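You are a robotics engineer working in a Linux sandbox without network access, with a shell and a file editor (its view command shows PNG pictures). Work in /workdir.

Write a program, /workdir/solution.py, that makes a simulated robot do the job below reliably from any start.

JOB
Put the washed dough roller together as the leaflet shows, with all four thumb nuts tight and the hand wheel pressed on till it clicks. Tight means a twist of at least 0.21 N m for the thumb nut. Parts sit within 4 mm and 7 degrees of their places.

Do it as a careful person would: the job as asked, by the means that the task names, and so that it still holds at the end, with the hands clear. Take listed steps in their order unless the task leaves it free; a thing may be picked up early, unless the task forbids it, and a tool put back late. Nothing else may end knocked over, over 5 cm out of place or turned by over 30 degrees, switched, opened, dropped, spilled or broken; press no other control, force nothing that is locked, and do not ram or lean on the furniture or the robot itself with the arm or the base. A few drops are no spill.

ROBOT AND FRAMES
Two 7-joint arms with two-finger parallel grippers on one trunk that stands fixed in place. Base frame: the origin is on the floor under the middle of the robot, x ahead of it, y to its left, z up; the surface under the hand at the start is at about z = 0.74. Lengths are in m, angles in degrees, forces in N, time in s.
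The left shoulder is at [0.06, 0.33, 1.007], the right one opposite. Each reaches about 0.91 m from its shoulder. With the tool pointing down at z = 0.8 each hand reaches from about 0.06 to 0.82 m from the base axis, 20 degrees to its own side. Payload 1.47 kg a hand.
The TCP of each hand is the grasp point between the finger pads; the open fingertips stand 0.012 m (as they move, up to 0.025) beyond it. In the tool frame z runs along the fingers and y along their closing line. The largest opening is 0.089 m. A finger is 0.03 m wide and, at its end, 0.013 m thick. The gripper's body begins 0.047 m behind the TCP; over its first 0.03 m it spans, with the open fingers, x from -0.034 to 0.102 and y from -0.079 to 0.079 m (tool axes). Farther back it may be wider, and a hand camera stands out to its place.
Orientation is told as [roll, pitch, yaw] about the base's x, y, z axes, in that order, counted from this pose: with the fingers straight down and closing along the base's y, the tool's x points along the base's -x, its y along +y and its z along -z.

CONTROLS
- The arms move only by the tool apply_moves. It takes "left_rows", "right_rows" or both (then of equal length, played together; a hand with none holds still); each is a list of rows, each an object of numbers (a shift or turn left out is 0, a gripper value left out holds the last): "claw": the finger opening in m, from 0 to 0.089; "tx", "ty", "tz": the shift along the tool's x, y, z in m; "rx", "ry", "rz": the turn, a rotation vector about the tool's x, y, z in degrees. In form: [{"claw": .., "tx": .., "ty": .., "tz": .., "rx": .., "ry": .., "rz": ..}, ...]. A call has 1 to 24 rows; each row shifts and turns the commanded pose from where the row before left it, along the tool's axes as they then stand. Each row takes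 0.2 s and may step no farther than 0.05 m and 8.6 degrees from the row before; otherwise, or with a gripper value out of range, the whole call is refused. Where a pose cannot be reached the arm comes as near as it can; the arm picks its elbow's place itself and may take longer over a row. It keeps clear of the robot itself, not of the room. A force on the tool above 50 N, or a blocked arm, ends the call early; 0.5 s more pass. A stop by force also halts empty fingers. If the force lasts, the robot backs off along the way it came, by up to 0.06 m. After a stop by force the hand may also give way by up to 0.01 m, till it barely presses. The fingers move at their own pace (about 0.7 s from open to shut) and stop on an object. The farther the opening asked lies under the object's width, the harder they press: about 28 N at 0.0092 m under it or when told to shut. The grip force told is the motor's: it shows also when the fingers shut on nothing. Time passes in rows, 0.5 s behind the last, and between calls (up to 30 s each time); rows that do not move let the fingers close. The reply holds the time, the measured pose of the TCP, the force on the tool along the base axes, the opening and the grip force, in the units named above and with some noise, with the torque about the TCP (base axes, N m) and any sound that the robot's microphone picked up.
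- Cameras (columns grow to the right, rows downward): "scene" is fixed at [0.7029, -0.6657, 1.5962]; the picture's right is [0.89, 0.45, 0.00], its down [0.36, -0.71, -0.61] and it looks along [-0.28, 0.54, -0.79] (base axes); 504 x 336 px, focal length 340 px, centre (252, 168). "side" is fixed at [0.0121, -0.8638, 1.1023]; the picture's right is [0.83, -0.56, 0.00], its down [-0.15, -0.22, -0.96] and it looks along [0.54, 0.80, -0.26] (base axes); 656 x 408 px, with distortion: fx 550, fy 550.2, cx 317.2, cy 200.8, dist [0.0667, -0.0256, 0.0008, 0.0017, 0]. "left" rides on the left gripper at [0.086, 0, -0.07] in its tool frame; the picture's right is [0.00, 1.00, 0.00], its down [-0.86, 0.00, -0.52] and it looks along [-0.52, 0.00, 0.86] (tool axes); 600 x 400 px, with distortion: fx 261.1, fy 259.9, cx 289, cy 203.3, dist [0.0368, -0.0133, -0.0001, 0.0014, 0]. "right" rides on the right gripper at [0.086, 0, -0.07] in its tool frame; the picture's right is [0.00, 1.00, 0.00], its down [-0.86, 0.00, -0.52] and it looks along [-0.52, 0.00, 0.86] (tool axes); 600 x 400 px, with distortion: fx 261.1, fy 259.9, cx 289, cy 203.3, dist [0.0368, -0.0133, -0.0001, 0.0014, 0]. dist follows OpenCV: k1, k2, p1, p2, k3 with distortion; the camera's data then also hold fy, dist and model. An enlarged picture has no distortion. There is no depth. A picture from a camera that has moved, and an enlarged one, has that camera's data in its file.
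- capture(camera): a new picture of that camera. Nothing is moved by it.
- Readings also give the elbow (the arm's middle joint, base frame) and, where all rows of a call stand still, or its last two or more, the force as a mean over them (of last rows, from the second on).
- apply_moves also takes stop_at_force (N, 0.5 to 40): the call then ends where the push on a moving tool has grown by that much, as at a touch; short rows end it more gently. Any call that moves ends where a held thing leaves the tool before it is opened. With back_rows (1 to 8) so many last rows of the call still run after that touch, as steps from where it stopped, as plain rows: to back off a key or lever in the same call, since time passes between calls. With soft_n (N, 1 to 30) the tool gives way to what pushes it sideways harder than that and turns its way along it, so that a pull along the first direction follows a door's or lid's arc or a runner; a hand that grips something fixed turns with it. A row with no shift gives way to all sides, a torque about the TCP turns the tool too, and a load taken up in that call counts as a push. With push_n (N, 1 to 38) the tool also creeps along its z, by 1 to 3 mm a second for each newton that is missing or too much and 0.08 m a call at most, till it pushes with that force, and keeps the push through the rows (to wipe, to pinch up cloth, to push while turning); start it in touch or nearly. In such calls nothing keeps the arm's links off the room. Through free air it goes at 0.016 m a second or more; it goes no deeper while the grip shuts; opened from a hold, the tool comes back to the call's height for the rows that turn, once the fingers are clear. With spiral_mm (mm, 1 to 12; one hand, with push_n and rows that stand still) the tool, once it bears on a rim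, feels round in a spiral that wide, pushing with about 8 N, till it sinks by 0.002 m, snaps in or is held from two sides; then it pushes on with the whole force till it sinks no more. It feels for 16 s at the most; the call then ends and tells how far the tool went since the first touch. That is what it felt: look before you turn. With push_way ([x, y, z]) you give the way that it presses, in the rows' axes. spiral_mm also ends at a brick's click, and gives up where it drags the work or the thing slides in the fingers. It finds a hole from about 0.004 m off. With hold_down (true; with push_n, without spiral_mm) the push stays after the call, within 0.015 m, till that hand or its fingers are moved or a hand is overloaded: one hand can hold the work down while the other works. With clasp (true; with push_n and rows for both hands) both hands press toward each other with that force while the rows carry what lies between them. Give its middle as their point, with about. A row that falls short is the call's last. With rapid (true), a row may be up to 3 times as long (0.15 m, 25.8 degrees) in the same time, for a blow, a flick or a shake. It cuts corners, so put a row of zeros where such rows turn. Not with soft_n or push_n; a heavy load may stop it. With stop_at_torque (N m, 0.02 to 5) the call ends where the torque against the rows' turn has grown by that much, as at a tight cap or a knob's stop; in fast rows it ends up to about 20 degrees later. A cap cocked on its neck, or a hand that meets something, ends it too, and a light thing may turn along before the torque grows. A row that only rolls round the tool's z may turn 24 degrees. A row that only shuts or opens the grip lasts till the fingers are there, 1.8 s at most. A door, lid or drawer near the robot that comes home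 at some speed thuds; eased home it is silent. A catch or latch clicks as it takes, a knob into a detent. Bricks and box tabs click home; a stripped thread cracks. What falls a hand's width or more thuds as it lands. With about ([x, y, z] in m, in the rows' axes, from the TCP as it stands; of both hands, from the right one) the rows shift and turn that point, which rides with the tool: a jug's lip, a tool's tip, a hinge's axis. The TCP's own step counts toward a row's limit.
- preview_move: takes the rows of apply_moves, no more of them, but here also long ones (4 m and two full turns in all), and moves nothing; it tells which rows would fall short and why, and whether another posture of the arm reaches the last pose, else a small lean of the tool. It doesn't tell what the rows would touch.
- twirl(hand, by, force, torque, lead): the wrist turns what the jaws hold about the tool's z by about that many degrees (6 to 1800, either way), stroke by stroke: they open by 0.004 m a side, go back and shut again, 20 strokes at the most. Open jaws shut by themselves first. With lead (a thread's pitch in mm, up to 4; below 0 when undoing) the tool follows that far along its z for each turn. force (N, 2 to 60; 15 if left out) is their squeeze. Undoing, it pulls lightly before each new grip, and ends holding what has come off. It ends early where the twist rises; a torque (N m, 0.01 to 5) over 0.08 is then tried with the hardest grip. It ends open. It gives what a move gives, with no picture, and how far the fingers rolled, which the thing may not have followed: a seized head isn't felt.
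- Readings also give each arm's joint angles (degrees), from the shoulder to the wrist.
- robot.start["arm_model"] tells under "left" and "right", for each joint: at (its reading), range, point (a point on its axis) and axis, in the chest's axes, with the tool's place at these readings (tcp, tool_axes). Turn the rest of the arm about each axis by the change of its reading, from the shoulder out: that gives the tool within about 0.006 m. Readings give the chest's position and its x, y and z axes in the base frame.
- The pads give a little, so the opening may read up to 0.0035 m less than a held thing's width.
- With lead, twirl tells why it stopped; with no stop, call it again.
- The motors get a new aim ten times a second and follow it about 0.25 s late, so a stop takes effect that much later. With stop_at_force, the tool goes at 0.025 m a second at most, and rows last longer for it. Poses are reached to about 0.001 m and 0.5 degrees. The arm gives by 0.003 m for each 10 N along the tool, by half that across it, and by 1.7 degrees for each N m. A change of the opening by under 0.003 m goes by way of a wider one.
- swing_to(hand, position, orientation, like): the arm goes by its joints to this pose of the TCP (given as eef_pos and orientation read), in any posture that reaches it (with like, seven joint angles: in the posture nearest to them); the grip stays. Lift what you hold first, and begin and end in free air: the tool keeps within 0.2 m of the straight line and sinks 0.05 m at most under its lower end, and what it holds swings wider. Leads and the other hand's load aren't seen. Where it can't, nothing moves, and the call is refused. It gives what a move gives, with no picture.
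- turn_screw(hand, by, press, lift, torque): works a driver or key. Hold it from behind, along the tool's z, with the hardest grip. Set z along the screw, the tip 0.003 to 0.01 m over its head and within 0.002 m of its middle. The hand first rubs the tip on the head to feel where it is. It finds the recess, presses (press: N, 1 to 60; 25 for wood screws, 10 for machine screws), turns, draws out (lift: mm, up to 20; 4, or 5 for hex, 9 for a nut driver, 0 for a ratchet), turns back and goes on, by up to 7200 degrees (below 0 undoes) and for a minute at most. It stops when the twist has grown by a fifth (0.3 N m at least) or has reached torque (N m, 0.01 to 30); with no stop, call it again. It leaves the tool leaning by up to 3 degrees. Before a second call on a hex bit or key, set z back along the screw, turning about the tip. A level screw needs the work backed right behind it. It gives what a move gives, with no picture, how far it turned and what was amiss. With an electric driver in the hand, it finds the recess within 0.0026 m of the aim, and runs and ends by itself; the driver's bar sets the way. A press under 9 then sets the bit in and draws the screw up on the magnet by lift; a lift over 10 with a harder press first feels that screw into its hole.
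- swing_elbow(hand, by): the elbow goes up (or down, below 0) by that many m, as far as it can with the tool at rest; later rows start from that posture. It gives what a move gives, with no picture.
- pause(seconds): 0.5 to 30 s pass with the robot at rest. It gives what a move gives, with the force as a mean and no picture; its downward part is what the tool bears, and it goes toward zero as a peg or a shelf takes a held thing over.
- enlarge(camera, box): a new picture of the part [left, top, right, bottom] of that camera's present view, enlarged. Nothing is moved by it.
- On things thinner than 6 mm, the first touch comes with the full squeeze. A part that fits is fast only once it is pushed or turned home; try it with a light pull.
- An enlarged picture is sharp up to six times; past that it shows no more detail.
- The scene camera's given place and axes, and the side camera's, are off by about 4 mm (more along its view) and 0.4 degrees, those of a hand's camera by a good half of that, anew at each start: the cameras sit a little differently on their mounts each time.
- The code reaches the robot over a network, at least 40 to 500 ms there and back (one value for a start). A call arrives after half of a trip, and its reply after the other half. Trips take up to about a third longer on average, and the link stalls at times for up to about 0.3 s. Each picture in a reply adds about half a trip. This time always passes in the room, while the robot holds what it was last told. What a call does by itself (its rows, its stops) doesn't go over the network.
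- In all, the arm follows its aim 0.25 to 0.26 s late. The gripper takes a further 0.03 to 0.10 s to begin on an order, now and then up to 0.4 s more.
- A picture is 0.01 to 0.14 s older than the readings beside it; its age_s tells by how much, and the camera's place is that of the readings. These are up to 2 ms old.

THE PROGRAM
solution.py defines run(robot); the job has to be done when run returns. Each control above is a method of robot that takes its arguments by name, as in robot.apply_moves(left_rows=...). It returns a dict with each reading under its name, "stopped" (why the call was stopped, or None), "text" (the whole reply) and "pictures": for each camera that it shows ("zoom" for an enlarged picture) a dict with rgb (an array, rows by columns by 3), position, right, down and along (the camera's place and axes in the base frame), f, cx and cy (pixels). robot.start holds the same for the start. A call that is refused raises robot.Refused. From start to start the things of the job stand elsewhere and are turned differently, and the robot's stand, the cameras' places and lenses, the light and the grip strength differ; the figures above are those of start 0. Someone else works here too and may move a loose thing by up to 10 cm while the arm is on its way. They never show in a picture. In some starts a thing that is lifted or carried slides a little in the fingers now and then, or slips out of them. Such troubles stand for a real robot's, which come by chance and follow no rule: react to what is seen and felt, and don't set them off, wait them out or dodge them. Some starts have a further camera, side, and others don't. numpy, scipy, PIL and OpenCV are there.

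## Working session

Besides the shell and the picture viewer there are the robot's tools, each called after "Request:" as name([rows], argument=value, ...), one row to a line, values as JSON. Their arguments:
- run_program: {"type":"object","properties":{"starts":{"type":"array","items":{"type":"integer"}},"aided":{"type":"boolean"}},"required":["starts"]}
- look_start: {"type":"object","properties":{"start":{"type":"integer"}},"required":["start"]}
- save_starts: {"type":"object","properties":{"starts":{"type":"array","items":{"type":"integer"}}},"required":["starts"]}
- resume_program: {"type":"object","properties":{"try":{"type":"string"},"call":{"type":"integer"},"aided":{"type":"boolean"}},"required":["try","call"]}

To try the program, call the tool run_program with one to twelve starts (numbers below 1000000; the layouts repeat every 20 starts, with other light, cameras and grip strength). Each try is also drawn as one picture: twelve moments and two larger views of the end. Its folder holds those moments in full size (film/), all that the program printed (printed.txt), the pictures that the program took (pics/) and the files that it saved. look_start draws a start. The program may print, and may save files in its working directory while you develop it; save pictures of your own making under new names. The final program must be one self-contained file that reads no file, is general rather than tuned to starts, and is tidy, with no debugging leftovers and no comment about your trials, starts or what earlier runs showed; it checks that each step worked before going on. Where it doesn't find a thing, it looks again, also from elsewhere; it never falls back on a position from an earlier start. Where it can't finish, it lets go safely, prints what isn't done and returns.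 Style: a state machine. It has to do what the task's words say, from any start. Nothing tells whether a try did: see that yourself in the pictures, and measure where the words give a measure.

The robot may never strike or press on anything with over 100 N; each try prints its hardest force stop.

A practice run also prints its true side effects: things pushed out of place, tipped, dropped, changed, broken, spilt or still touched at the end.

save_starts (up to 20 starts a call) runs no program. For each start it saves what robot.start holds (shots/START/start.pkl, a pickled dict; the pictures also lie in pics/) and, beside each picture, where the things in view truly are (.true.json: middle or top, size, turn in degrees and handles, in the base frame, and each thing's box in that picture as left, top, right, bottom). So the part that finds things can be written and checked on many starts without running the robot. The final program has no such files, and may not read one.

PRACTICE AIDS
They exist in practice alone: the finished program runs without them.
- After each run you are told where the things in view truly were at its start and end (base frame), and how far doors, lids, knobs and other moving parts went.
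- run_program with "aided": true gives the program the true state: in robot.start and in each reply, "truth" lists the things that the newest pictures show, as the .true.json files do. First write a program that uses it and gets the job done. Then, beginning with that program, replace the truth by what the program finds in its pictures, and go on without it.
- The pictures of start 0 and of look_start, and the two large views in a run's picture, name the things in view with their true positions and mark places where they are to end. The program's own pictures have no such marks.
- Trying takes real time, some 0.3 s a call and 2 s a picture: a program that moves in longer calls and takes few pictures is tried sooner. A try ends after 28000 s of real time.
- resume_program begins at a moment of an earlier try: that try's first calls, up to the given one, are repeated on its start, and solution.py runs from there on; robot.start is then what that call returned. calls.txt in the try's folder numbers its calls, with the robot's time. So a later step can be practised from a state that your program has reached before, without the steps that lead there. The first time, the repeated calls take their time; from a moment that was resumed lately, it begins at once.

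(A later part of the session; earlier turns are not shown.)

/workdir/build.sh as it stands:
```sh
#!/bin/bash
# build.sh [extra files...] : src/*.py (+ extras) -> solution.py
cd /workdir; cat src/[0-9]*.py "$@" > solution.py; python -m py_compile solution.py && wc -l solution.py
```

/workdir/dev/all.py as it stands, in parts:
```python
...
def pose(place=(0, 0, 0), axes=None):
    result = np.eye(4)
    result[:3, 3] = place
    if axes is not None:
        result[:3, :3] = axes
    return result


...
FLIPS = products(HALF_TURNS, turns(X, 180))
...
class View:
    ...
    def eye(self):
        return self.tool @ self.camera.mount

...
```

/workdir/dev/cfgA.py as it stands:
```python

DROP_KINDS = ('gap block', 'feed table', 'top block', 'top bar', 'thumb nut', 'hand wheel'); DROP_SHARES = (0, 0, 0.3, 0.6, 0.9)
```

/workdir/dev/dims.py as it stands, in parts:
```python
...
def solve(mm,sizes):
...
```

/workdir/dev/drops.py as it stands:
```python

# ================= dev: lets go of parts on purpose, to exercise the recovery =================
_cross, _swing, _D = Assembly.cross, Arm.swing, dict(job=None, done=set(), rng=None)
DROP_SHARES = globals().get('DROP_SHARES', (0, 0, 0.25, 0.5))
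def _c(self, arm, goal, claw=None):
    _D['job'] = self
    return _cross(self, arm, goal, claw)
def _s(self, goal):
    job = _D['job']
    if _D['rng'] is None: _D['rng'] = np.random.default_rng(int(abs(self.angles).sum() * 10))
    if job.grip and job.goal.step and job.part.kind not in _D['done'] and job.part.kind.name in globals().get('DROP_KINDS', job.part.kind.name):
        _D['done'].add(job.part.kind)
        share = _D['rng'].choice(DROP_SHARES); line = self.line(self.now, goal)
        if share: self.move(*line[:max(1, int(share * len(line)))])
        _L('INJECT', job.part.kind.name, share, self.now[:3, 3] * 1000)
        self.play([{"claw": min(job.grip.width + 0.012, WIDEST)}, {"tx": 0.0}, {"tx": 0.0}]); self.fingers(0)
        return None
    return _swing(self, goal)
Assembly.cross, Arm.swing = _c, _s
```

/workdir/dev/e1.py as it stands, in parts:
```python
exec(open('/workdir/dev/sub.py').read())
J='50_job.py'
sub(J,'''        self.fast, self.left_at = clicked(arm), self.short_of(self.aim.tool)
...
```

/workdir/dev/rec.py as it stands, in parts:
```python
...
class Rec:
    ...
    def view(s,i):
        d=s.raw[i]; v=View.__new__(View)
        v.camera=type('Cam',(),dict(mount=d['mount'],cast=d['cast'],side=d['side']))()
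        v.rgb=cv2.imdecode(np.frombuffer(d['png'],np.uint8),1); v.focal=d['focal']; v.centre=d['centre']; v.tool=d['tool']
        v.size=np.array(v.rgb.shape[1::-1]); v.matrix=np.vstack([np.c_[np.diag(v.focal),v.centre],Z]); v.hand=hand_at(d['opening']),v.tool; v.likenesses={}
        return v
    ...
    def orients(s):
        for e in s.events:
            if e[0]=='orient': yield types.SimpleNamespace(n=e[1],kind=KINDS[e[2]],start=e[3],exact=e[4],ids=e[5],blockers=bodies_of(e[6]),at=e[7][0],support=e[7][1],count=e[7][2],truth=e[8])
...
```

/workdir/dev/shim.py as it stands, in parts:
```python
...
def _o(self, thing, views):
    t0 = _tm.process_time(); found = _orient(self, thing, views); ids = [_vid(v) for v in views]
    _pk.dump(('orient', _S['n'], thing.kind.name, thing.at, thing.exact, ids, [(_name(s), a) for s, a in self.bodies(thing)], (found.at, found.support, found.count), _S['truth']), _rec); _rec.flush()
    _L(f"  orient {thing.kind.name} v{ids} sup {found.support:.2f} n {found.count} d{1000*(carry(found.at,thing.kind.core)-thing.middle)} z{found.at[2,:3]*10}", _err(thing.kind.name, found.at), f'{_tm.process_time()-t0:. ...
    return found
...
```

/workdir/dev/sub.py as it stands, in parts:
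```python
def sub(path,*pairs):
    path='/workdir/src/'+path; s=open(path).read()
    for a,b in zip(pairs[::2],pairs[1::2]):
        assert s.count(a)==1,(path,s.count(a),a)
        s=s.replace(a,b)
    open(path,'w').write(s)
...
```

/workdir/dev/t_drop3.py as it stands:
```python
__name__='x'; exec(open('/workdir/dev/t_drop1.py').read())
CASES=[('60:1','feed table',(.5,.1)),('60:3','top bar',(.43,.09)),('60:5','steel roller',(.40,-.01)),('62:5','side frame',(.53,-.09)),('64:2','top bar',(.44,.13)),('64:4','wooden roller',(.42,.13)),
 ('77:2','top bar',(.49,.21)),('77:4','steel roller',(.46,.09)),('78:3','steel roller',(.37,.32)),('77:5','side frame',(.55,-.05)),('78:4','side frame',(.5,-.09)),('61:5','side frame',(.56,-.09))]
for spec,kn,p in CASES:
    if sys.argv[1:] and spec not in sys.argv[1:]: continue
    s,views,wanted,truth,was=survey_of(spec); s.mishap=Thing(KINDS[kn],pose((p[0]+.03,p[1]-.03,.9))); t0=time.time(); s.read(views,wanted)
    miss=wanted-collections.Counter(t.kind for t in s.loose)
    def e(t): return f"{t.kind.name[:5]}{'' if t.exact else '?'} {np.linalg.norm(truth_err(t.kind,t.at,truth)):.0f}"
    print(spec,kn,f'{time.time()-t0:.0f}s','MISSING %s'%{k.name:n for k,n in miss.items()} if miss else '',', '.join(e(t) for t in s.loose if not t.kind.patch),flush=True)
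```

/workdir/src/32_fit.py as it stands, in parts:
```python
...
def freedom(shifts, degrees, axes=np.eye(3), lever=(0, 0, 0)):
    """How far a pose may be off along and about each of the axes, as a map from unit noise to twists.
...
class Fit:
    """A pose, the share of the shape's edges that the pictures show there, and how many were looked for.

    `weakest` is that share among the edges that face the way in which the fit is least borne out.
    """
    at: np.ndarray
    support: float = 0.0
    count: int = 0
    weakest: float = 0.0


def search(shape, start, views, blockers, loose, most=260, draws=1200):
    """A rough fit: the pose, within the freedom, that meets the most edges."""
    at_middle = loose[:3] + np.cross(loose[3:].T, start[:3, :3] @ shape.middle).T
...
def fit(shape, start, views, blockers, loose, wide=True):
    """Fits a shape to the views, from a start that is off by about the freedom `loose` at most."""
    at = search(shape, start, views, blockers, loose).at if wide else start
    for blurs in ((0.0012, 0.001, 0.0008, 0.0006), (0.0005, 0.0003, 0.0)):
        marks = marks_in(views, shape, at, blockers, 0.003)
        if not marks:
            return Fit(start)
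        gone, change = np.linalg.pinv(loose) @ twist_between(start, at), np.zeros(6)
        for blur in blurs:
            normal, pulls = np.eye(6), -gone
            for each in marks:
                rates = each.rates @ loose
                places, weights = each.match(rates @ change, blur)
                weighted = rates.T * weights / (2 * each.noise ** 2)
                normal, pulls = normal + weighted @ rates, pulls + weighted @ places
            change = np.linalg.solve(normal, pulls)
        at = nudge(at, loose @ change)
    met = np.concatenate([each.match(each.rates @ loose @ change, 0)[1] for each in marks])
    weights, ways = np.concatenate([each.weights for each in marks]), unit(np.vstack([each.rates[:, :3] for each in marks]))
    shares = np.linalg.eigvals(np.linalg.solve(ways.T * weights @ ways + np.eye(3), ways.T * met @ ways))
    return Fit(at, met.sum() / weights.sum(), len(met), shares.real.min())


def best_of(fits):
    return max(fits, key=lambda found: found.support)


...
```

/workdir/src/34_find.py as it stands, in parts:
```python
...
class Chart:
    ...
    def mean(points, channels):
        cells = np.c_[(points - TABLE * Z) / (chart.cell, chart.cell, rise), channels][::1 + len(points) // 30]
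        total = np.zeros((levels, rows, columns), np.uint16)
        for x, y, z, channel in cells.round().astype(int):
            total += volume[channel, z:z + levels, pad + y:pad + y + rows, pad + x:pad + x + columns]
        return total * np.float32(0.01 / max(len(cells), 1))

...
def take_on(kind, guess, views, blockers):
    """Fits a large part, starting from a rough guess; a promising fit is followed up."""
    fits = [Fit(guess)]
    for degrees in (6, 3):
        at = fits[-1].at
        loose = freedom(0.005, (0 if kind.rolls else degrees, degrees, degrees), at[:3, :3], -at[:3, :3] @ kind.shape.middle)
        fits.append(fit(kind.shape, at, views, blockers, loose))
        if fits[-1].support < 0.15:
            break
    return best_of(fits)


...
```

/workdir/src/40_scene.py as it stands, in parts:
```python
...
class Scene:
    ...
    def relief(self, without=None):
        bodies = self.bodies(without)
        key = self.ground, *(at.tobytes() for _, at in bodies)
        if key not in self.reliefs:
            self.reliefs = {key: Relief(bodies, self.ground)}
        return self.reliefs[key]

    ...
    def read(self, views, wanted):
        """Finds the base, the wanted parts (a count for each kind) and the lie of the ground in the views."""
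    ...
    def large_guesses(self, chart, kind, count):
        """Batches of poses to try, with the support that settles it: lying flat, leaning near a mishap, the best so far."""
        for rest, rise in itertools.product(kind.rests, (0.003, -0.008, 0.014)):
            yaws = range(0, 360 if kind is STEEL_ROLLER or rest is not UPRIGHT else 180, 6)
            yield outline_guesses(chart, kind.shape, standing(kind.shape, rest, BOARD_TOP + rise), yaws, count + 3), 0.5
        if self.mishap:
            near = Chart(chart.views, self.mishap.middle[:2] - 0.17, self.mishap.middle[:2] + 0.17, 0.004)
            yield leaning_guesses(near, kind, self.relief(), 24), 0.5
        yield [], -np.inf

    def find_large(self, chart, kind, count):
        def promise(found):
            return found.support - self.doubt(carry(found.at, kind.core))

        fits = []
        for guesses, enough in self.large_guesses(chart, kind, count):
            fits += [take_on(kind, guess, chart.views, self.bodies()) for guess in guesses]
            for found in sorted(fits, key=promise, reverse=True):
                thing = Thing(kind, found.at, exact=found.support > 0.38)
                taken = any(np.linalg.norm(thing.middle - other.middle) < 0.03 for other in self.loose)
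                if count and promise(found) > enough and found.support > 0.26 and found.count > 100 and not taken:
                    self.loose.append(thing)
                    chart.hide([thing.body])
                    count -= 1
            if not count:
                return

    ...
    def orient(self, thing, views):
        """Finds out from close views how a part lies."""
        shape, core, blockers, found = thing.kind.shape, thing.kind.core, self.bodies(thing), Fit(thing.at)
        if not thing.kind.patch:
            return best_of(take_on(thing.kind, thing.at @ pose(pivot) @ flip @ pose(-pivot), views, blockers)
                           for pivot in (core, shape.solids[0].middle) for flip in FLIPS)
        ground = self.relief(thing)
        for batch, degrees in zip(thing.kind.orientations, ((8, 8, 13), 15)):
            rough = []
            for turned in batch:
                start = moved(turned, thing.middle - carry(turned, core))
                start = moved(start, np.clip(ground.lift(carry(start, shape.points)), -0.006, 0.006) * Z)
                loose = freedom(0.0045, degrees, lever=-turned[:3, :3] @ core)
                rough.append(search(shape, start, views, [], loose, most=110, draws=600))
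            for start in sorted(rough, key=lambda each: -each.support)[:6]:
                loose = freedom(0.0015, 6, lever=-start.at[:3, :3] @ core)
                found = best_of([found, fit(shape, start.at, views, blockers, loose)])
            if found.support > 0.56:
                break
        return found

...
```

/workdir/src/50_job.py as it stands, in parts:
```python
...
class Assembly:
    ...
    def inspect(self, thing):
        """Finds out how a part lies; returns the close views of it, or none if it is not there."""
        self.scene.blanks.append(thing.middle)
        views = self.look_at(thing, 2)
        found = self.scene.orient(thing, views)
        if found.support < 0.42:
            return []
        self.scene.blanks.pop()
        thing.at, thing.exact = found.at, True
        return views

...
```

```bash
cd /workdir; cat > /tmp/e.py <<'E'
exec(open('/workdir/dev/sub.py').read())
sub('32_fit.py','''    shares = np.linalg.eigvals(np.linalg.solve(ways.T * weights @ ways + np.eye(3), ways.T * met @ ways))
    return Fit(at, met.sum() / weights.sum(), len(met), shares.real.min())
''','''    found, sought = (ways.T * each @ ways + each.mean() * np.eye(3) for each in (met, weights))
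    return Fit(at, met.sum() / weights.sum(), len(met), np.linalg.eigvals(np.linalg.solve(sought, found)).real.min())
''','''    weakest: float = 0.0
''','''    weakest: float = 0.0

    def merit(self):
        return (self.support + self.weakest) / 2
''')
sub('34_find.py','''            break
    return best_of(fits)''','''            break
    return max(fits, key=Fit.merit)''')
sub('40_scene.py','''            return best_of(take_on(thing.kind, thing.at @ pose(pivot) @ flip @ pose(-pivot), views, blockers)
                           for pivot in (core, shape.solids[0].middle) for flip in FLIPS)
''','''            return max((take_on(thing.kind, thing.at @ pose(pivot) @ flip @ pose(-pivot), views, blockers)
                        for pivot in (core, shape.solids[0].middle) for flip in FLIPS), key=Fit.merit)
''','yaws, count + 3), 0.5','yaws, count + 3), 0.44','self.relief(), 24), 0.5','self.relief(), 24), 0.44','with the support that settles it','with the merit that settles it',
'return found.support - self.doubt','return found.merit() - self.doubt','exact=found.support > 0.38','exact=found.merit() > 0.33',
'found.support > 0.26 and','found.merit() > 0.19 and')
sub('50_job.py','''        if found.support < 0.42:
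            return []''','''        if found.support < 0.42 or found.weakest < 0.2:
            return []''')
E
python /tmp/e.py; sed -i 's/sup {found.support:.2f} n {found.count} d{1000\*(carry(found.at,thing/sup {found.support:.2f}\/{found.weakest:.2f} n {found.count} d{1000*(carry(found.at,thing/' dev/shim.py; cat > dev/t_or.py <<'E'
exec(open('/workdir/dev/rec.py').read())
out=collections.defaultdict(list)
for d in sorted(glob.glob('/workdir/runs/02[12]*/rec.pkl')):
    r=Rec(d.split('/')[-2])
    for o in r.orients():
        f=fit(o.kind.shape,o.at,[r.view(i) for i in o.ids],o.blockers,freedom(.0005,1),wide=False); out[o.kind.name].append((f.support,f.weakest))
for k,v in out.items(): print(k,len(v),' '.join('%.2f/%.2f'%x for x in sorted(v,key=lambda x:x[1])[:8]))
E
export OMP_NUM_THREADS=1 OPENBLAS_NUM_THREADS=1; (python dev/t_or.py; python dev/t_scene2.py 009_start12 009_start19 020_start3 009_start10) & python dev/t_drop3.py; wait
```

```text
gap block 28 0.62/0.46 0.50/0.47 0.62/0.49 0.59/0.50 0.61/0.54 0.61/0.55 0.69/0.56 0.68/0.56
top block 29 0.57/0.49 0.59/0.52 0.64/0.52 0.67/0.54 0.58/0.54 0.62/0.54 0.56/0.54 0.61/0.55
thumb nut 51 0.56/0.45 0.53/0.48 0.56/0.49 0.52/0.50 0.60/0.50 0.57/0.51 0.54/0.51 0.56/0.51
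hand wheel 14 0.66/0.60 0.62/0.61 0.63/0.61 0.63/0.62 0.64/0.63 0.64/0.63 0.67/0.63 0.67/0.63
009_start10 15s  ba0.7 si0.7 si0.6 st1.0 fe0.5 fe0.8 wo1.3 to1.9 to1.1 ha14.7 thnan th2.7 thnan th4.3 ga4.7 ga1.8 to6.1 to0.5
009_start12 12s  ba0.6 si0.9 si0.7 st1.2 fe0.3 fe0.5 wo1.2 to0.7 to1.0 ha18.3 thnan th4.9 th4.3 thnan ga1.7 ga1.1 to1.5 to0.5
009_start19 13s  ba0.3 si0.6 si0.7 st4.8 fe0.4 fe0.5 wo0.6 to0.8 to0.7 ha17.6 thnan th1.3 thnan th3.2 ga0.5 ga0.5 to1.8 to2.8
60:1 feed table 49s  side  1, side  1, steel? 4, feed  1, feed  1, woode? 2, top b 0, top b 3
020_start3 12s  ba0.4 si0.9 si1.0 st1.1 fe0.4 fe0.7 wo0.7 to0.7 to0.6 ha18.6 thnan thnan th4.8 th0.9 ga1.6 ga9.4 to2.6 to0.8
60:3 top bar 27s  side  1, side  1, steel 2, feed  1, feed  1, woode 2, top b 1, top b 2
60:5 steel roller 38s  side  0, side  0, steel 1, feed  1, feed  1, woode 2, top b 1, top b 1
62:5 side frame 61s MISSING {'steel roller': 1} side  1, side ? 13, feed  1, feed  1, woode 1, top b 1, top b 1
64:2 top bar 17s  side  0, side  1, steel 2, feed  1, feed  1, woode 2, top b 1, top b 1
64:4 wooden roller 67s MISSING {'steel roller': 1} side  1, side  0, feed  1, feed  2, woode 2, top b 2, top b? nan
77:2 top bar 14s  side  0, side  1, steel 1, feed  1, feed  1, woode 1, top b 1, top b 1
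77:4 steel roller 14s  side  0, side  0, steel 21, feed  1, feed  1, woode 1, top b 1, top b 1
78:3 steel roller 17s  side  1, side  0, steel 1, feed  1, feed  1, woode 2, top b 2, top b 1
77:5 side frame 25s MISSING {'steel roller': 1} side  0, side  1, feed  1, feed  1, woode 2, top b 1, top b 1
78:4 side frame 34s  side  1, side  1, steel 1, feed  1, feed  1, woode 2, top b 1, top b 2
61:5 side frame 31s  side  0, side  1, steel 2, feed  1, feed  1, woode 2, top b 2, top b 2
```

```bash
cd /workdir; ./build.sh dev/shim.py dev/cfgA.py dev/drops.py
```

```text
2304 solution.py
```

Request:
run_program(starts=[120,124,130,139])

```text
start 120: the program ran to its end; ended at 1760 s after 966 calls; force stops 0; side effects: none; picture: runs/026_start120/film.png
truly, at the start (base frame, m): roller base middle [0.379, -0.058, 0.821], turned 95.0 degrees; steel roller middle [0.381, 0.25, 0.769], turned -180.0 degrees; wooden roller middle [0.456, 0.26, 0.769], turned -180.0 degrees; side frame middle [0.56, -0.24, 0.81], turned -90.0 degrees; gap block middle [0.469, -0.375, 0.765], turned -102.0 degrees; top block middle [0.732, -0.353, 0.753], turned -149.0 degrees; top bar middle [0.615, 0.335, 0.761], turned -180.0 degrees; feed table middle [0.734, 0.276, 0.753], turned 73.0 degrees; side frame middle [0.56, -0.31, 0.81], turned -90.0 degrees; gap block middle [0.518, -0.172, 0.756], turned 53.0 degrees; top block middle [0.424, -0.296, 0.762], turned 27.0 degrees; top bar middle [0.615, 0.185, 0.761], turned -180.0 degrees; feed table middle [0.537, 0.288, 0.762], turned -99.0 degrees; hand wheel middle [0.561, -0.412, 0.775], turned 178.0 degrees; thumb nut middle [0.69, -0.294, 0.747], turned -169.0 degrees; thumb nut middle [0.575, -0.117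, 0.747], turned -59.0 degrees
truly, at the end (base frame, m): roller base middle [0.379, -0.058, 0.821], turned 95.0 degrees; steel roller middle [0.377, -0.046, 0.794], turned 5.0 degrees; wooden roller middle [0.379, -0.058, 0.841], turned 5.0 degrees; side frame middle [0.386, -0.143, 0.815], turned -85.0 degrees; gap block middle [0.386, -0.142, 0.818], turned -85.0 degrees; top block middle [0.372, 0.027, 0.862], turned -85.0 degrees; top bar middle [0.386, -0.143, 0.882], turned 95.0 degrees; feed table middle [0.433, -0.054, 0.817], turned -85.0 degrees; side frame middle [0.371, 0.027, 0.815], turned -85.0 degrees; gap block middle [0.372, 0.028, 0.818], turned 95.0 degrees; top block middle [0.387, -0.142, 0.862], turned -85.0 degrees; top bar middle [0.373, 0.027, 0.882], turned -86.0 degrees; feed table middle [0.324, -0.063, 0.817], turned -85.0 degrees; hand wheel middle [0.561, -0.412, 0.775], turned 178.0 degrees; thumb nut middle [0.336, 0.024, 0.894], turned 138.0 degrees; thumb nut middle [0.35, -0.146, 0.894], turned -60.0 degrees
Trouble in trying to slide it in: the side frame has left the fingers
Trouble in trying to bring it before its seat: the gap block has left the fingers
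Trouble in trying to see that the part sits right: the gap block is not in its seat
Trouble in trying to bring it before its seat: the feed table has left the fingers
Trouble in trying to bring it before its seat: the top block has left the fingers
Trouble in trying to bring it before its seat: the top bar has left the fingers
Trouble in trying to bring it before its seat: the thumb nut has left the fingers
Trouble in trying to choose the next part and look at it closely: there is no good look at the thumb nut
Trouble in trying to choose the next part and look at it closely: the thumb nut is not where it was seen
Trouble in trying to choose the next part and look at it closely: the thumb nut is not where it was seen
Trouble in trying to choose the next part and look at it closely: the thumb nut is not where it was seen
Trouble in trying to choose the next part and look at it closely: the thumb nut is not where it was seen
Trouble in trying to choose the next part and look at it closely: the thumb nut is not where it was seen
Trouble in trying to choose the next part and look at it closely: the thumb nut is not where it was seen
Trouble in trying to choose the next part and look at it closely: the thumb nut is not where it was seen
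Trouble in trying to choose the next part and look at it closely: the thumb nut is not where it was seen
Trouble in trying to choose the next part and look at it closely: the thumb nut is not where it was seen
Trouble in trying to choose the next part and look at it closely: the thumb nut is not where it was seen
Not done: 1 x thumb nut
Not done: 1 x hand wheel
sim 1760 s, real 3272 s, cpu 97 s, 966 calls, 281 MB

start 124: the program ran to its end; ended at 1609 s after 739 calls; force stops 0; side effects: none; picture: runs/026_start124/film.png
truly, at the start (base frame, m): roller base middle [0.408, 0.004, 0.821], turned -86.0 degrees; steel roller middle [0.333, 0.282, 0.769], turned -173.0 degrees; wooden roller middle [0.406, 0.301, 0.769], turned -173.0 degrees; side frame middle [0.51, -0.19, 0.81], turned -90.0 degrees; gap block middle [0.532, -0.111, 0.754], turned 78.0 degrees; top block middle [0.426, -0.242, 0.762], turned -143.0 degrees; top bar middle [0.555, 0.394, 0.761], turned -173.0 degrees; feed table middle [0.708, 0.349, 0.753], turned 44.0 degrees; side frame middle [0.51, -0.26, 0.81], turned -90.0 degrees; gap block middle [0.521, -0.032, 0.756], turned -13.0 degrees; top block middle [0.421, -0.165, 0.762], turned 32.0 degrees; top bar middle [0.573, 0.245, 0.761], turned -173.0 degrees; feed table middle [0.494, 0.23, 0.762], turned -83.0 degrees; hand wheel middle [0.511, -0.362, 0.775], turned 178.0 degrees; thumb nut middle [0.29, 0.056, 0.747], turned 119.0 degrees; thumb nut middle [0.589, -0.392, 0.751], turned -56.0 degrees
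truly, at the end (base frame, m): roller base middle [0.408, 0.004, 0.821], turned -86.0 degrees; steel roller middle [0.409, -0.008, 0.794], turned -176.0 degrees; wooden roller middle [0.409, 0.004, 0.842], turned -176.0 degrees; side frame middle [0.413, -0.081, 0.815], turned -86.0 degrees; gap block middle [0.402, 0.089, 0.818], turned -86.0 degrees; top block middle [0.413, -0.081, 0.863], turned -86.0 degrees; top bar middle [0.556, 0.394, 0.761], turned -173.0 degrees; feed table middle [0.355, 0.0, 0.817], turned 94.0 degrees; side frame middle [0.403, 0.089, 0.815], turned -86.0 degrees; gap block middle [0.413, -0.082, 0.818], turned 94.0 degrees; top block middle [0.403, 0.088, 0.863], turned 94.0 degrees; top bar middle [0.643, 0.133, 0.745], turned 168.0 degrees; feed table middle [0.463, 0.007, 0.817], turned -86.0 degrees; hand wheel middle [0.511, -0.362, 0.775], turned 178.0 degrees; thumb nut middle [0.29, 0.056, 0.747], turned 119.0 degrees; thumb nut middle [0.589, -0.392, 0.751], turned -55.0 degrees
Trouble in trying to bring it before its seat: the gap block has left the fingers
Trouble in trying to bring it before its seat: the feed table has left the fingers
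Trouble in trying to bring it before its seat: the top block has left the fingers
Trouble in trying to bring it before its seat: the top bar has left the fingers
Trouble in trying to move a neighbour out of the part's way: there is no way to bring the top bar to its seat
Trouble in trying to move a neighbour out of the part's way: there is no way to bring the top bar to its seat
Trouble in trying to move a neighbour out of the part's way: there is no way to bring the top bar to its seat
Trouble in trying to move a neighbour out of the part's way: there is no way to bring the top bar to its seat
Trouble in trying to move a neighbour out of the part's way: there is no way to bring the top bar to its seat
Trouble in trying to move a neighbour out of the part's way: there is no way to bring the top bar to its seat
Trouble in trying to move a neighbour out of the part's way: there is no way to bring the top bar to its seat
Trouble in trying to move a neighbour out of the part's way: there is no way to bring the top bar to its seat
Trouble in trying to move a neighbour out of the part's way: there is no way to bring the top bar to its seat
Trouble in trying to move a neighbour out of the part's way: there is no way to bring the top bar to its seat
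Not done: 2 x top bar
Not done: 4 x thumb nut
Not done: 1 x hand wheel
sim 1609 s, real 2228 s, cpu 117 s, 739 calls, 278 MB

start 130: the program ran to its end; ended at 1204 s after 617 calls; force stops 0; side effects: none; picture: runs/026_start130/film.png
truly, at the start (base frame, m): roller base middle [0.576, -0.01, 0.821], turned -91.0 degrees; steel roller middle [0.482, 0.302, 0.769], turned -175.0 degrees; wooden roller middle [0.556, 0.319, 0.769], turned -175.0 degrees; side frame middle [0.66, -0.19, 0.81], turned -90.0 degrees; gap block middle [0.77, -0.053, 0.756], turned -115.0 degrees; top block middle [0.671, -0.417, 0.762], turned 76.0 degrees; top bar middle [0.708, 0.407, 0.761], turned -175.0 degrees; feed table middle [0.606, 0.474, 0.762], turned -177.0 degrees; side frame middle [0.66, -0.26, 0.81], turned -90.0 degrees; gap block middle [0.572, -0.46, 0.754], turned 111.0 degrees; top block middle [0.563, -0.188, 0.762], turned -55.0 degrees; top bar middle [0.721, 0.258, 0.761], turned -175.0 degrees; feed table middle [0.642, 0.245, 0.762], turned -85.0 degrees; hand wheel middle [0.661, -0.362, 0.775], turned 178.0 degrees; thumb nut middle [0.441, -0.197, 0.749], turned -155.0 degrees; thumb nut middle [0.471, -0.394, 0.756], turned -104.0 degrees
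truly, at the end (base frame, m): roller base middle [0.576, -0.01, 0.821], turned -91.0 degrees; steel roller middle [0.577, -0.019, 0.794], turned 180.0 degrees; wooden roller middle [0.554, 0.319, 0.769], turned 5.0 degrees; side frame middle [0.576, -0.095, 0.815], turned -90.0 degrees; gap block middle [0.576, -0.096, 0.818], turned -91.0 degrees; top block middle [0.671, -0.417, 0.762], turned 76.0 degrees; top bar middle [0.708, 0.407, 0.761], turned -175.0 degrees; feed table middle [0.606, 0.474, 0.762], turned -177.0 degrees; side frame middle [0.576, 0.075, 0.815], turned -91.0 degrees; gap block middle [0.577, 0.075, 0.818], turned 89.0 degrees; top block middle [0.563, -0.188, 0.762], turned -55.0 degrees; top bar middle [0.721, 0.258, 0.761], turned -175.0 degrees; feed table middle [0.524, 0.207, 0.762], turned 114.0 degrees; hand wheel middle [0.661, -0.362, 0.775], turned 178.0 degrees; thumb nut middle [0.441, -0.197, 0.749], turned -155.0 degrees; thumb nut middle [0.471, -0.394, 0.756], turned -104.0 degrees
Trouble in trying to bring it before its seat: the gap block has left the fingers
Trouble in trying to put the part on the table: row 1 steps farther than a row can; nothing moved
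Trouble in trying to bring it before its seat: the feed table has left the fingers
Trouble in trying to take the part: the fingers met something on their way to the feed table
Trouble in trying to take the part: the fingers met something on their way to the feed table
Trouble in trying to take the part: the fingers met something on their way to the feed table
Trouble in trying to take the part: the fingers met something on their way to the feed table
Trouble in trying to take the part: the fingers met something on their way to the feed table
Trouble in trying to take the part: the fingers met something on their way to the feed table
Trouble in trying to move a neighbour out of the part's way: there is no way to bring the feed table to its seat
Trouble in trying to move a neighbour out of the part's way: there is no way to bring the feed table to its seat
Trouble in trying to move a neighbour out of the part's way: there is no way to bring the feed table to its seat
Trouble in trying to move a neighbour out of the part's way: there is no way to bring the feed table to its seat
Not done: 2 x feed table
Not done: 1 x wooden roller
Not done: 2 x top block
Not done: 2 x top bar
Not done: 4 x thumb nut
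Not done: 1 x hand wheel
sim 1204 s, real 1875 s, cpu 245 s, 617 calls, 279 MB

start 139: the program ran to its end; ended at 1666 s after 889 calls; force stops 0; side effects: none; picture: runs/026_start139/film.png
truly, at the start (base frame, m): roller base middle [0.431, 0.146, 0.821], turned 87.0 degrees; steel roller middle [0.282, 0.471, 0.769], turned 178.0 degrees; wooden roller middle [0.357, 0.478, 0.769], turned 178.0 degrees; side frame middle [0.46, -0.04, 0.81], turned -90.0 degrees; gap block middle [0.34, -0.076, 0.765], turned -24.0 degrees; top block middle [0.546, -0.25, 0.754], turned -66.0 degrees; top bar middle [0.52, 0.546, 0.761], turned 178.0 degrees; feed table middle [0.44, 0.556, 0.762], turned -92.0 degrees; side frame middle [0.46, -0.11, 0.81], turned -90.0 degrees; gap block middle [0.309, -0.018, 0.765], turned -4.0 degrees; top block middle [0.23, -0.058, 0.754], turned 52.0 degrees; top bar middle [0.513, 0.396, 0.761], turned 178.0 degrees; feed table middle [0.433, 0.394, 0.762], turned -92.0 degrees; hand wheel middle [0.46, -0.212, 0.775], turned 178.0 degrees; thumb nut middle [0.443, -0.283, 0.752], turned -110.0 degrees; thumb nut middle [0.387, -0.268, 0.756], turned 1.0 degrees
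truly, at the end (base frame, m): roller base middle [0.431, 0.146, 0.821], turned 87.0 degrees; steel roller middle [0.43, 0.136, 0.794], turned 177.0 degrees; wooden roller middle [0.43, 0.146, 0.841], turned -3.0 degrees; side frame middle [0.435, 0.23, 0.815], turned -93.0 degrees; gap block middle [0.426, 0.062, 0.818], turned 87.0 degrees; top block middle [0.427, 0.062, 0.862], turned -93.0 degrees; top bar middle [0.426, 0.06, 0.882], turned 87.0 degrees; feed table middle [0.377, 0.148, 0.817], turned -93.0 degrees; side frame middle [0.426, 0.061, 0.815], turned -93.0 degrees; gap block middle [0.434, 0.231, 0.818], turned -93.0 degrees; top block middle [0.435, 0.231, 0.862], turned 87.0 degrees; top bar middle [0.436, 0.23, 0.882], turned 87.0 degrees; feed table middle [0.484, 0.143, 0.817], turned 87.0 degrees; hand wheel middle [0.424, 0.022, 0.794], turned 177.0 degrees; thumb nut middle [0.399, 0.233, 0.894], turned -44.0 degrees; thumb nut middle [0.39, 0.063, 0.894], turned -136.0 degrees
Trouble in trying to bring it before its seat: the gap block has left the fingers
Trouble in trying to choose the next part and look at it closely: the gap block is not where it was seen
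Trouble in trying to bring it before its seat: the feed table has left the fingers
Trouble in trying to bring it before its seat: the top block has left the fingers
Trouble in trying to bring it before its seat: the top bar has left the fingers
Trouble in trying to bring it before its seat: the thumb nut has left the fingers
Trouble in trying to bring it before its seat: the hand wheel has left the fingers
The dough roller is put together.
sim 1666 s, real 2877 s, cpu 78 s, 889 calls, 276 MB
```

```bash
cd /workdir; grep -n "INJECT\|TROUBLE\|REFUSED" runs/026_start130/log.txt | cut -c1-260; grep -n "INJECT\|TROUBLE\|orient thumb" runs/026_start120/log.txt | cut -c1-200 | tail -42; cat dev/lg.sh
```

```text
168:  236.2   393 #131 INJECT gap block 0.0 [ 525.1 -268.6  932.2]
171:  238.7   398 #133 TROUBLE carry Dropped('the gap block has left the fingers')
267:  374.0   592 #217    REFUSED apply_moves row 1 steps farther than a row can; nothing moved {'left_rows': [{'tx': -0.0021118249871892036, 'ty': -0.01978705000315767, 'tz': -0.0029885623463789396, 'rx': 1.456883093303862, 'ry': -4.418272645616574, 'rz': 7.3
268:  374.0   592 #217 TROUBLE set_down Refused('row 1 steps farther than a row can; nothing moved')
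365:  527.5   824 #300 INJECT feed table 0.6 [545.5 154.2 962.9]
368:  529.8   826 #302 TROUBLE carry Dropped('the feed table has left the fingers')
402:  604.7   934 #338 TROUBLE pick Trouble('the fingers met something on their way to the feed table')
432:  669.9  1031 #370 TROUBLE pick Trouble('the fingers met something on their way to the feed table')
463:  734.5  1127 #403 TROUBLE pick Trouble('the fingers met something on their way to the feed table')
495:  811.9  1265 #437 TROUBLE pick Trouble('the fingers met something on their way to the feed table')
527:  880.8  1410 #471 TROUBLE pick Trouble('the fingers met something on their way to the feed table')
561:  951.5  1515 #507 TROUBLE pick Trouble('the fingers met something on their way to the feed table')
586: 1014.5  1610 #534 TROUBLE clear Trouble('there is no way to bring the feed table to its seat')
611: 1068.4  1680 #561 TROUBLE clear Trouble('there is no way to bring the feed table to its seat')
636: 1125.7  1767 #588 TROUBLE clear Trouble('there is no way to bring the feed table to its seat')
661: 1192.9  1867 #615 TROUBLE clear Trouble('there is no way to bring the feed table to its seat')
42:   82.4   148 #35 TROUBLE insert Dropped('the side frame has left the fingers')
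135:  200.0   320 #99 INJECT gap block 0.9 [ 405.8 -147.6  961.3]
138:  202.7   324 #101 TROUBLE carry Dropped('the gap block has left the fingers')
183:  214.5   344 #111 TROUBLE check Trouble('the gap block is not in its seat')
339:  435.6   656 #240 INJECT feed table 0.6 [500.4 153.3 962.5]
342:  438.4   660 #242 TROUBLE carry Dropped('the feed table has left the fingers')
490:  634.1   971 #356 INJECT top block 0.3 [ 418.6 -276.   943.2]
493:  636.8   976 #358 TROUBLE carry Dropped('the top block has left the fingers')
515:  685.3  1041 #386   orient thumb nut v[100, 101] sup 0.68/0.65 n 168 d[-0.6 -3.2  0.7] z[-0.2  0.  10. ]  0.2s
600:  785.0  1227 #446 INJECT top bar 0.6 [471.4  93.9 948.7]
603:  787.9  1231 #448 TROUBLE carry Dropped('the top bar has left the fingers')
695:  911.5  1457 #525   orient thumb nut v[135, 136] sup 0.59/0.52 n 165 d[-3.4 -1.6 -0.1] z[-0.2 -0.  10. ]  0.2s
711:  934.5  1492 #536 INJECT thumb nut 0.0 [ 324.4 -210.9  959.5]
714:  937.2  1496 #538 TROUBLE carry Dropped('the thumb nut has left the fingers')
735:  980.5  1582 #565   orient thumb nut v[148, 149] sup 0.64/0.59 n 164 d[-0.1 -3.   0.3] z[-0.2  0.  10. ]  0.2s
793: 1094.4  1904 #612   orient thumb nut v[154, 155] sup 0.66/0.60 n 165 d[-1.2 -1.5  0.8] z[ 0.  0. 10.]  0.2s
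853: 1203.3  2156 #658   orient thumb nut v[161, 162] sup 0.60/0.57 n 163 d[-1.1 -2.6  0.2] z[-0.2 -0.1 10. ]  0.2s
905: 1301.3  2415 #697 TROUBLE choose Trouble('there is no good look at the thumb nut')
927: 1348.8  2506 #725   orient thumb nut v[177, 178] sup 0.13/0.01 n 174 d[ 4.9  4.5 -0.8] z[2.2 9.7 0.4]  0.4s
928: 1348.8  2506 #725 TROUBLE choose Trouble('the thumb nut is not where it was seen')
948: 1392.2  2587 #751   orient thumb nut v[189, 190] sup 0.25/0.14 n 150 d[ 1.1 -7.8  3. ] z[-8.4 -2.3  4.8]  0.4s
949: 1392.2  2587 #751 TROUBLE choose Trouble('the thumb nut is not where it was seen')
969: 1435.0  2665 #777   orient thumb nut v[201, 202] sup 0.37/0.06 n 165 d[-0.3 -2.3  3.7] z[-1.3  9.2  3.7]  0.4s
970: 1435.0  2665 #777 TROUBLE choose Trouble('the thumb nut is not where it was seen')
990: 1481.2  2753 #803   orient thumb nut v[213, 214] sup 0.42/0.12 n 98 d[-7.8 -1.   6.9] z[ 1.6  9.6 -2.4]  0.4s
991: 1481.2  2753 #803 TROUBLE choose Trouble('the thumb nut is not where it was seen')
1011: 1523.6  2820 #829   orient thumb nut v[225, 226] sup 0.38/0.09 n 125 d[-3.4  2.   0.3] z[-1.5  9.2 -3.7]  0.4s
1012: 1523.6  2820 #829 TROUBLE choose Trouble('the thumb nut is not where it was seen')
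1033: 1569.0  2914 #856   orient thumb nut v[237, 238] sup 0.39/0.04 n 145 d[-0.4  1.8  8.4] z[-9.6  2.7  0.6]  0.4s
1034: 1569.0  2914 #856 TROUBLE choose Trouble('the thumb nut is not where it was seen')
1055: 1617.2  3006 #883   orient thumb nut v[249, 250] sup 0.09/0.04 n 196 d[-6.4 -7.9  3.2] z[-1.   9.8 -1.4]  0.5s
1056: 1617.2  3006 #883 TROUBLE choose Trouble('the thumb nut is not where it was seen')
1077: 1663.5  3082 #910   orient thumb nut v[261, 262] sup 0.16/0.01 n 176 d[1.6 5.  1. ] z[ 0.4 10.   0.4]  0.4s
1078: 1663.5  3082 #910 TROUBLE choose Trouble('the thumb nut is not where it was seen')
1099: 1706.8  3168 #937   orient thumb nut v[273, 274] sup 0.22/0.02 n 184 d[-4.2 -2.   3.7] z[-0.3 10.  -0.7]  0.5s
1100: 1706.8  3168 #937 TROUBLE choose Trouble('the thumb nut is not where it was seen')
1121: 1754.8  3265 #964   orient thumb nut v[285, 286] sup 0.41/0.13 n 89 d[ 1.8 -2.3  7.3] z[-0.1 10.  -0.7]  0.5s
1122: 1754.8  3265 #964 TROUBLE choose Trouble('the thumb nut is not where it was seen')
#!/bin/bash
# lg.sh run from to : log lines between call numbers
awk -v a=$2 -v b=$3 '{n=substr($3,2)+0; if(n>=a&&n<=b) print}' /workdir/runs/$1/log.txt | sed -e 's/^ *\([0-9]*\)\.[0-9] *[0-9]* //' -e 's/  */ /g' -e "s/{'stop_at_force': \([0-9.]*\)}/sf\1/" -e "s/{'stop_at_torque': \([0-9.]*\)}/st\1/" -e 's/\[ /[/g' -e "s/0r {'hand'.*'like[^}]*}/swing/" -e 's/ T\[[^]]*\]//' -e 's/ e\[[^]]*\]//' -e 's/stopped in row.*was asked.*/STOP/' -e 's/; the commanded.*//' -e 's/ o\[\([^]]*\)\]/ o(\1)/' -e 's/ yaw [-0-9.]* tilt.*//' | sed -e "s/hardest press.*stops so far: [0-9]*//" | cut -c1-${W:-200}
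```

```bash
cd /workdir; W=230 dev/lg.sh 026_start120 22 40 | grep -v "fit measure" | head -40; echo; W=230 dev/lg.sh 026_start120 528 538; grep " scene " runs/026_start120/log.txt | tail -12 | cut -c1-300; sed -n 267p runs/026_start130/log.txt | cut -c1-500;  W=230 dev/lg.sh 026_start130 205 216; W=230 dev/lg.sh 026_start130 325 338
```

```text
#22 r swing p[584.6 -240. 913.8] o(0.1 0.1 -180. ) F[-0.5 0. 0.6] w89.3 
#23 r 1r p[585. -240.1 914.8] o(0. 0. 180.) F[0.3 0.1 -0.1] w38.0 
#24 fit pick side frame v[12] sup 0.72 n 106 d[-0.3 0.1 -0.1] r[-0. 0.1 0. ] 
#24 fit pick side frame v[12] sup 0.72 n 106 d[-0. -0. -0.] r[-0. 0. -0.] 
#25 r 8r sf5 p[584.6 -239.8 867.1] o(0. 0. 180.) F[-0.3 0. -0.1] w38.0 
#26 r 6r sf5 p[584.5 -240.3 859.1] o(0. 0.1 180. ) F[0. -0.3 0.1] w38.0 
#27 r 1r p[584.8 -240.5 858.2] o(0.1 0. 180. ) F[-0. -0. 0.4] w20.1 
#28 r 6r p[585.2 -239.3 883.3] o(0. 0.1 180. ) F[-0.1 -0.2 -1.8] w20.1 
#28 CARRY side frame
#29 r 7r p[586.1 -237.5 1027.3] o(0. 0.1 180. ) F[-0.3 -0.5 -1.4] w20.1 
#30 r swing p[410. -139.9 1033.4] o(-0.2 -0.2 -175.2) F[0.3 -0.1 -2.8] w20.1 
#31 INSERT side frame
#32 r 5r sf5 p[411.8 -140.7 1015.1] o(0.3 -3.4 -175.5) F[-0.1 -0.4 -1.3] w20.1 
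#33 r 24r sf5 p[411.9 -140.9 994.8] o(0.1 -3.2 -175.5) F[-0.9 -0.6 -1.7] w20.1 STOP
#34 r 3r p[411. -140.6 997.1] o(0.1 -3.2 -175.4) F[0.2 -0.1 -1.6] w20.1 
#35 r 24r sf7 p[413.3 -140.4 904. ] o(0.1 -3.1 -175.5) F[-0.1 -0.5 3.9] w8.0 STOP
#35 TROUBLE insert Dropped('the side frame has left the fingers')
#35 RECOVER side frame
#36 r 1r p[413.3 -140.4 904. ] o(0.1 -3.1 -175.5) F[0.2 -0.1 -0.4] w28.9 
#37 r 10r p[412.9 -140.5 1006.8] o(0.2 -3.6 -175.4) F[-0.1 -0.2 0. ] w28.9 
#37 CHECK side frame
#38 r swing p[331.4 -132.6 1074.4] o(0. 0.1 169.9) F[-0.5 -0.1 -0.5] w28.9 
#40 r swing p[271.7 -60.9 1045.2] o(0.3 0. -150. ) F[0.4 -0.2 -0.2] w28.9 

#528 l 24r p[307.5 -106.8 960.1] o(-4.5 -5.9 70.3) F[0. 0.5 -0.2] w29.2 
#529 l 7r p[321.9 -212.1 935.2] o(0.4 -9.2 30.8) F[0.4 -0.4 -0.1] w29.2 
#530 l 6r p[322.8 -210.1 828.5] o(0.3 -9.2 31.3) F[-0.1 -0.3 -0.4] w47.9 
#531 fit pick thumb nut v[137, 135, 136] sup 0.61 n 248 d[0.1 -0. 0.2] r[0.4 -0.7 0.4] 
#531 fit pick thumb nut v[137] sup 0.67 n 84 d[0.1 0. 0.1] r[-0. -0.6 0. ] 
#532 l 8r sf5 p[323.9 -208.5 780.8] o(0.5 -9.6 31.3) F[-0.1 -0.2 -0.1] w47.9 
#533 l 5r sf5 p[324.2 -210.1 774.1] o(0.4 -10.2 31.7) F[-0.1 -0.3 0.4] w47.9 
#534 l 1r p[324.3 -209.7 774.2] o(0.4 -10.2 31.7) F[0. 0.1 0.3] w30.1 
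#535 l 6r p[325.2 -210.2 799.6] o(0.3 -10.2 31.7) F[-0. 0.1 0.2] w30.1 
#535 CARRY thumb nut
#536 l 8r p[324.4 -210.9 959.5] o(0.4 -10.2 31.7) F[0.2 0.6 -0.1] w30.1 
#536 INJECT thumb nut 0.0 [324.4 -210.9 959.5]
#537 l 3r p[324.5 -210.4 959.3] o(0.3 -10.2 31.7) F[-0.3 -0.1 -0.1] w42.1 heard: thud, thud KEY heard
#538 l 1r p[324.5 -210.4 959.3] o(0.3 -10.2 31.7) F[-0.1 -0.2 0.2] w0.0 
#538 TROUBLE carry Dropped('the thumb nut has left the fingers')
#538 RECOVER thumb nut
  826.3  1293 #472   scene [('base', [379, -58, 746]), ('top bar', [550, 171, 753]), ('top bar', [615, 334, 762]), ('hand wheel', [562, -398, 775]), ('thumb nut', [692, -292, 747]), ('thumb nut', [576, -114, 747]), ('thumb nut', [330, -206, 747]), ('thumb nut', [494, -470, 756])] front 0.2985
  974.1  1570 #561   scene [('base', [379, -58, 746]), ('hand wheel', [564, -400, 775]), ('thumb nut', [692, -292, 747]), ('thumb nut', [576, -114, 747]), ('thumb nut', [494, -470, 756]), ('thumb nut', [886, 184, 747])] front 0.3015
 1341.5  2493 #720   scene [('base', [379, -58, 746]), ('hand wheel', [560, -398, 775]), ('thumb nut', [376, -552, 798])] front 0.3015
 1385.2  2573 #747   scene [('base', [379, -58, 746]), ('hand wheel', [564, -398, 775]), ('thumb nut', [456, 10, 747])] front 0.3015
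 1428.6  2653 #773   scene [('base', [379, -59, 746]), ('hand wheel', [564, -401, 775]), ('thumb nut', [464, -61, 747])] front 0.3015
 1474.7  2743 #799   scene [('base', [379, -58, 746]), ('hand wheel', [562, -398, 775]), ('thumb nut', [399, -98, 815])] front 0.3015
 1517.0  2808 #825   scene [('base', [378, -61, 746]), ('hand wheel', [564, -397, 775]), ('thumb nut', [398, -17, 827])] front 0.3015
 1559.9  2894 #851   scene [('base', [379, -58, 746]), ('hand wheel', [564, -400, 775]), ('thumb nut', [310, -160, 747])] front 0.3015
 1607.1  2990 #878   scene [('base', [379, -58, 746]), ('hand wheel', [562, -398, 775]), ('thumb nut', [588, -556, 798])] front 0.3015
 1655.0  3070 #905   scene [('base', [379, -58, 746]), ('hand wheel', [564, -398, 775]), ('thumb nut', [518, -552, 798])] front 0.3015
 1697.8  3149 #932   scene [('base', [379, -58, 746]), ('hand wheel', [564, -400, 775]), ('thumb nut', [605, -728, 798])] front 0.3015
 1744.0  3245 #959   scene [('base', [379, -58, 746]), ('hand wheel', [562, -398, 775]), ('thumb nut', [415, -128, 843])] front 0.3015
  374.0   592 #217    REFUSED apply_moves row 1 steps farther than a row can; nothing moved {'left_rows': [{'tx': -0.0021118249871892036, 'ty': -0.01978705000315767, 'tz': -0.0029885623463789396, 'rx': 1.456883093303862, 'ry': -4.418272645616574, 'rz': 7.395491276956887}, {'tx': -0.004847239425358918, 'ty': -0.019403409798817148, 'tz': -0.0022204989607260556, 'rx': 0.9845930503690198, 'ry': -4.543773324064616, 'rz': 7.408190430878871}, {'tx': -0.0074553416189149235, 'ty': -0.01863772145166203, '
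#205 r swing p[239.6 -499.8 1079.9] o(0. 0.1 166.9) F[-0.1 -0.1 0.3] w36.3 
#206 plan left cost 10.6 grip p[12.4 0. 21.5] z[-0.5 0. -0.9] w0.028 open 0.046 pick 1.5 goal ('RELAY', array([455., 15., 756.])) 2.3s
#206 PICK gap block
#207 l 24r p[477.1 -195.3 858.7] o(-5.3 52.7 173.7) F[0.2 0.5 0.1] w88.8 
#208 l 5r p[505.1 -275.3 831.7] o(-1.7 59.3 178.1) F[0.3 -0.4 -0.2] w88.8 
#209 l 1r p[505. -274.8 831.9] o(-1.7 59.4 178.1) F[-0. 0.2 -0.1] w46.0 
#210 fit pick gap block v[54, 52, 53] sup 0.55 n 319 d[-0.2 0.2 0.3] r[-0. -0.8 -0.1] 
#210 fit pick gap block v[54] sup 0.59 n 107 d[-0.9 0.2 -0.2] r[-0.4 0.5 0.1] 
#211 l 8r sf5 p[503.5 -276. 784.7] o(-0.8 60.4 178.9) F[0.1 -0.4 0. ] w46.0 
#212 l 6r sf5 p[504.5 -275.9 775.9] o(-0.9 60.4 178.9) F[0.2 -0.1 -0.3] w46.0 
#213 l 3r p[504.4 -274.6 776.3] o(-1.9 60.3 178. ) F[-0.3 0. 0.1] w46.0 
#214 l 1r p[504.4 -274.6 776.5] o(-1.8 60.4 178. ) F[0.3 0.2 0.2] w28.2 
#215 l 6r p[503.8 -273.5 800.6] o(-1.9 60.3 178. ) F[0.1 0.1 -0. ] w28.2 
#215 SET_DOWN gap block
#216 l 6r p[504.3 -274.9 920.1] o(-1.9 60.3 178. ) F[0.1 0. 0. ] w28.2 
#325 r swing p[488.6 42.8 1037. ] o(0. -14.9 -30. ) F[-1. -0.5 -0.3] w88.5 
#326 fit find_base base v10 sup 0.50 n 1161 d[-0.1 0. 0. ] r[0. 0. -0.1] 
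#326 scene [('base', [576, -10, 746]), ('feed table', [606, 474, 763]), ('feed table', [525, 208, 763]), ('wooden roller', [555, 319, 768]), ('top bar', [708, 409, 761]), ('top bar', [722, 259, 760]), ('hand wheel', [659, -348, 77
#326 CHOOSE feed table
#327 r swing p[239.9 -500.5 1080.3] o(-0.2 0.4 -163.6) F[0.2 0.8 0.5] w88.5 
#328 l swing p[493.3 253.4 980.9] o(0.1 0. 124.9) F[-0.2 -0.6 -0.2] w88.8 
#330 l swing p[500.7 346.9 952. ] o(0.2 -0.2 165.3) F[0.3 0.6 -0.1] w88.8 
#331 orient feed table v[85, 86] sup 0.64/0.56 n 354 d[0. 0.1 0.3] z[0.7 1.7 -9.8] 0.2s
#331 PLAN feed table
#332 l swing p[239.9 439.9 1080.2] o(0.1 0.3 -165.6) F[0. 0.7 0. ] w88.8 
#333 plan right cost 18.5 grip p[63. -22.1 -18.2] z[0. 0.7 0.7] w0.006 open 0.024 pick 1.6 goal ('RELAY', array([540. , -282.2, 778. ])) 2.6s
#333 PICK feed table
#334 r 24r p[438.5 142. 876.3] o(-5.8 46.4 -160. ) F[0.5 -0.3 -0.1] w88.5 
#335 r 6r p[471.1 248.2 844. ] o(-6.4 54.4 -159.3) F[-0. 0.1 -0. ] w88.5 
#336 r 1r p[471.1 248.2 844. ] o(-6.5 54.4 -159.4) F[0.1 -0.2 0.1] w24.5 
#337 fit pick feed table v[87, 85, 86] sup 0.64 n 505 d[-0.2 -0.5 -0.8] r[-0.4 0.2 -0. ] 
#337 fit pick feed table v[87] sup 0.79 n 151 d[-0.1 -0.2 0. ] r[0. -0.2 -0.1] 
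#338 r 8r sf5 p[473.9 251.8 804.1] o(-6.9 54.8 -160.5) F[-1.8 -1.4 4.5] w24.5 STOP
#338 TROUBLE pick Trouble('the fingers met something on their way to the feed table')
#338 RECOVER feed table
```

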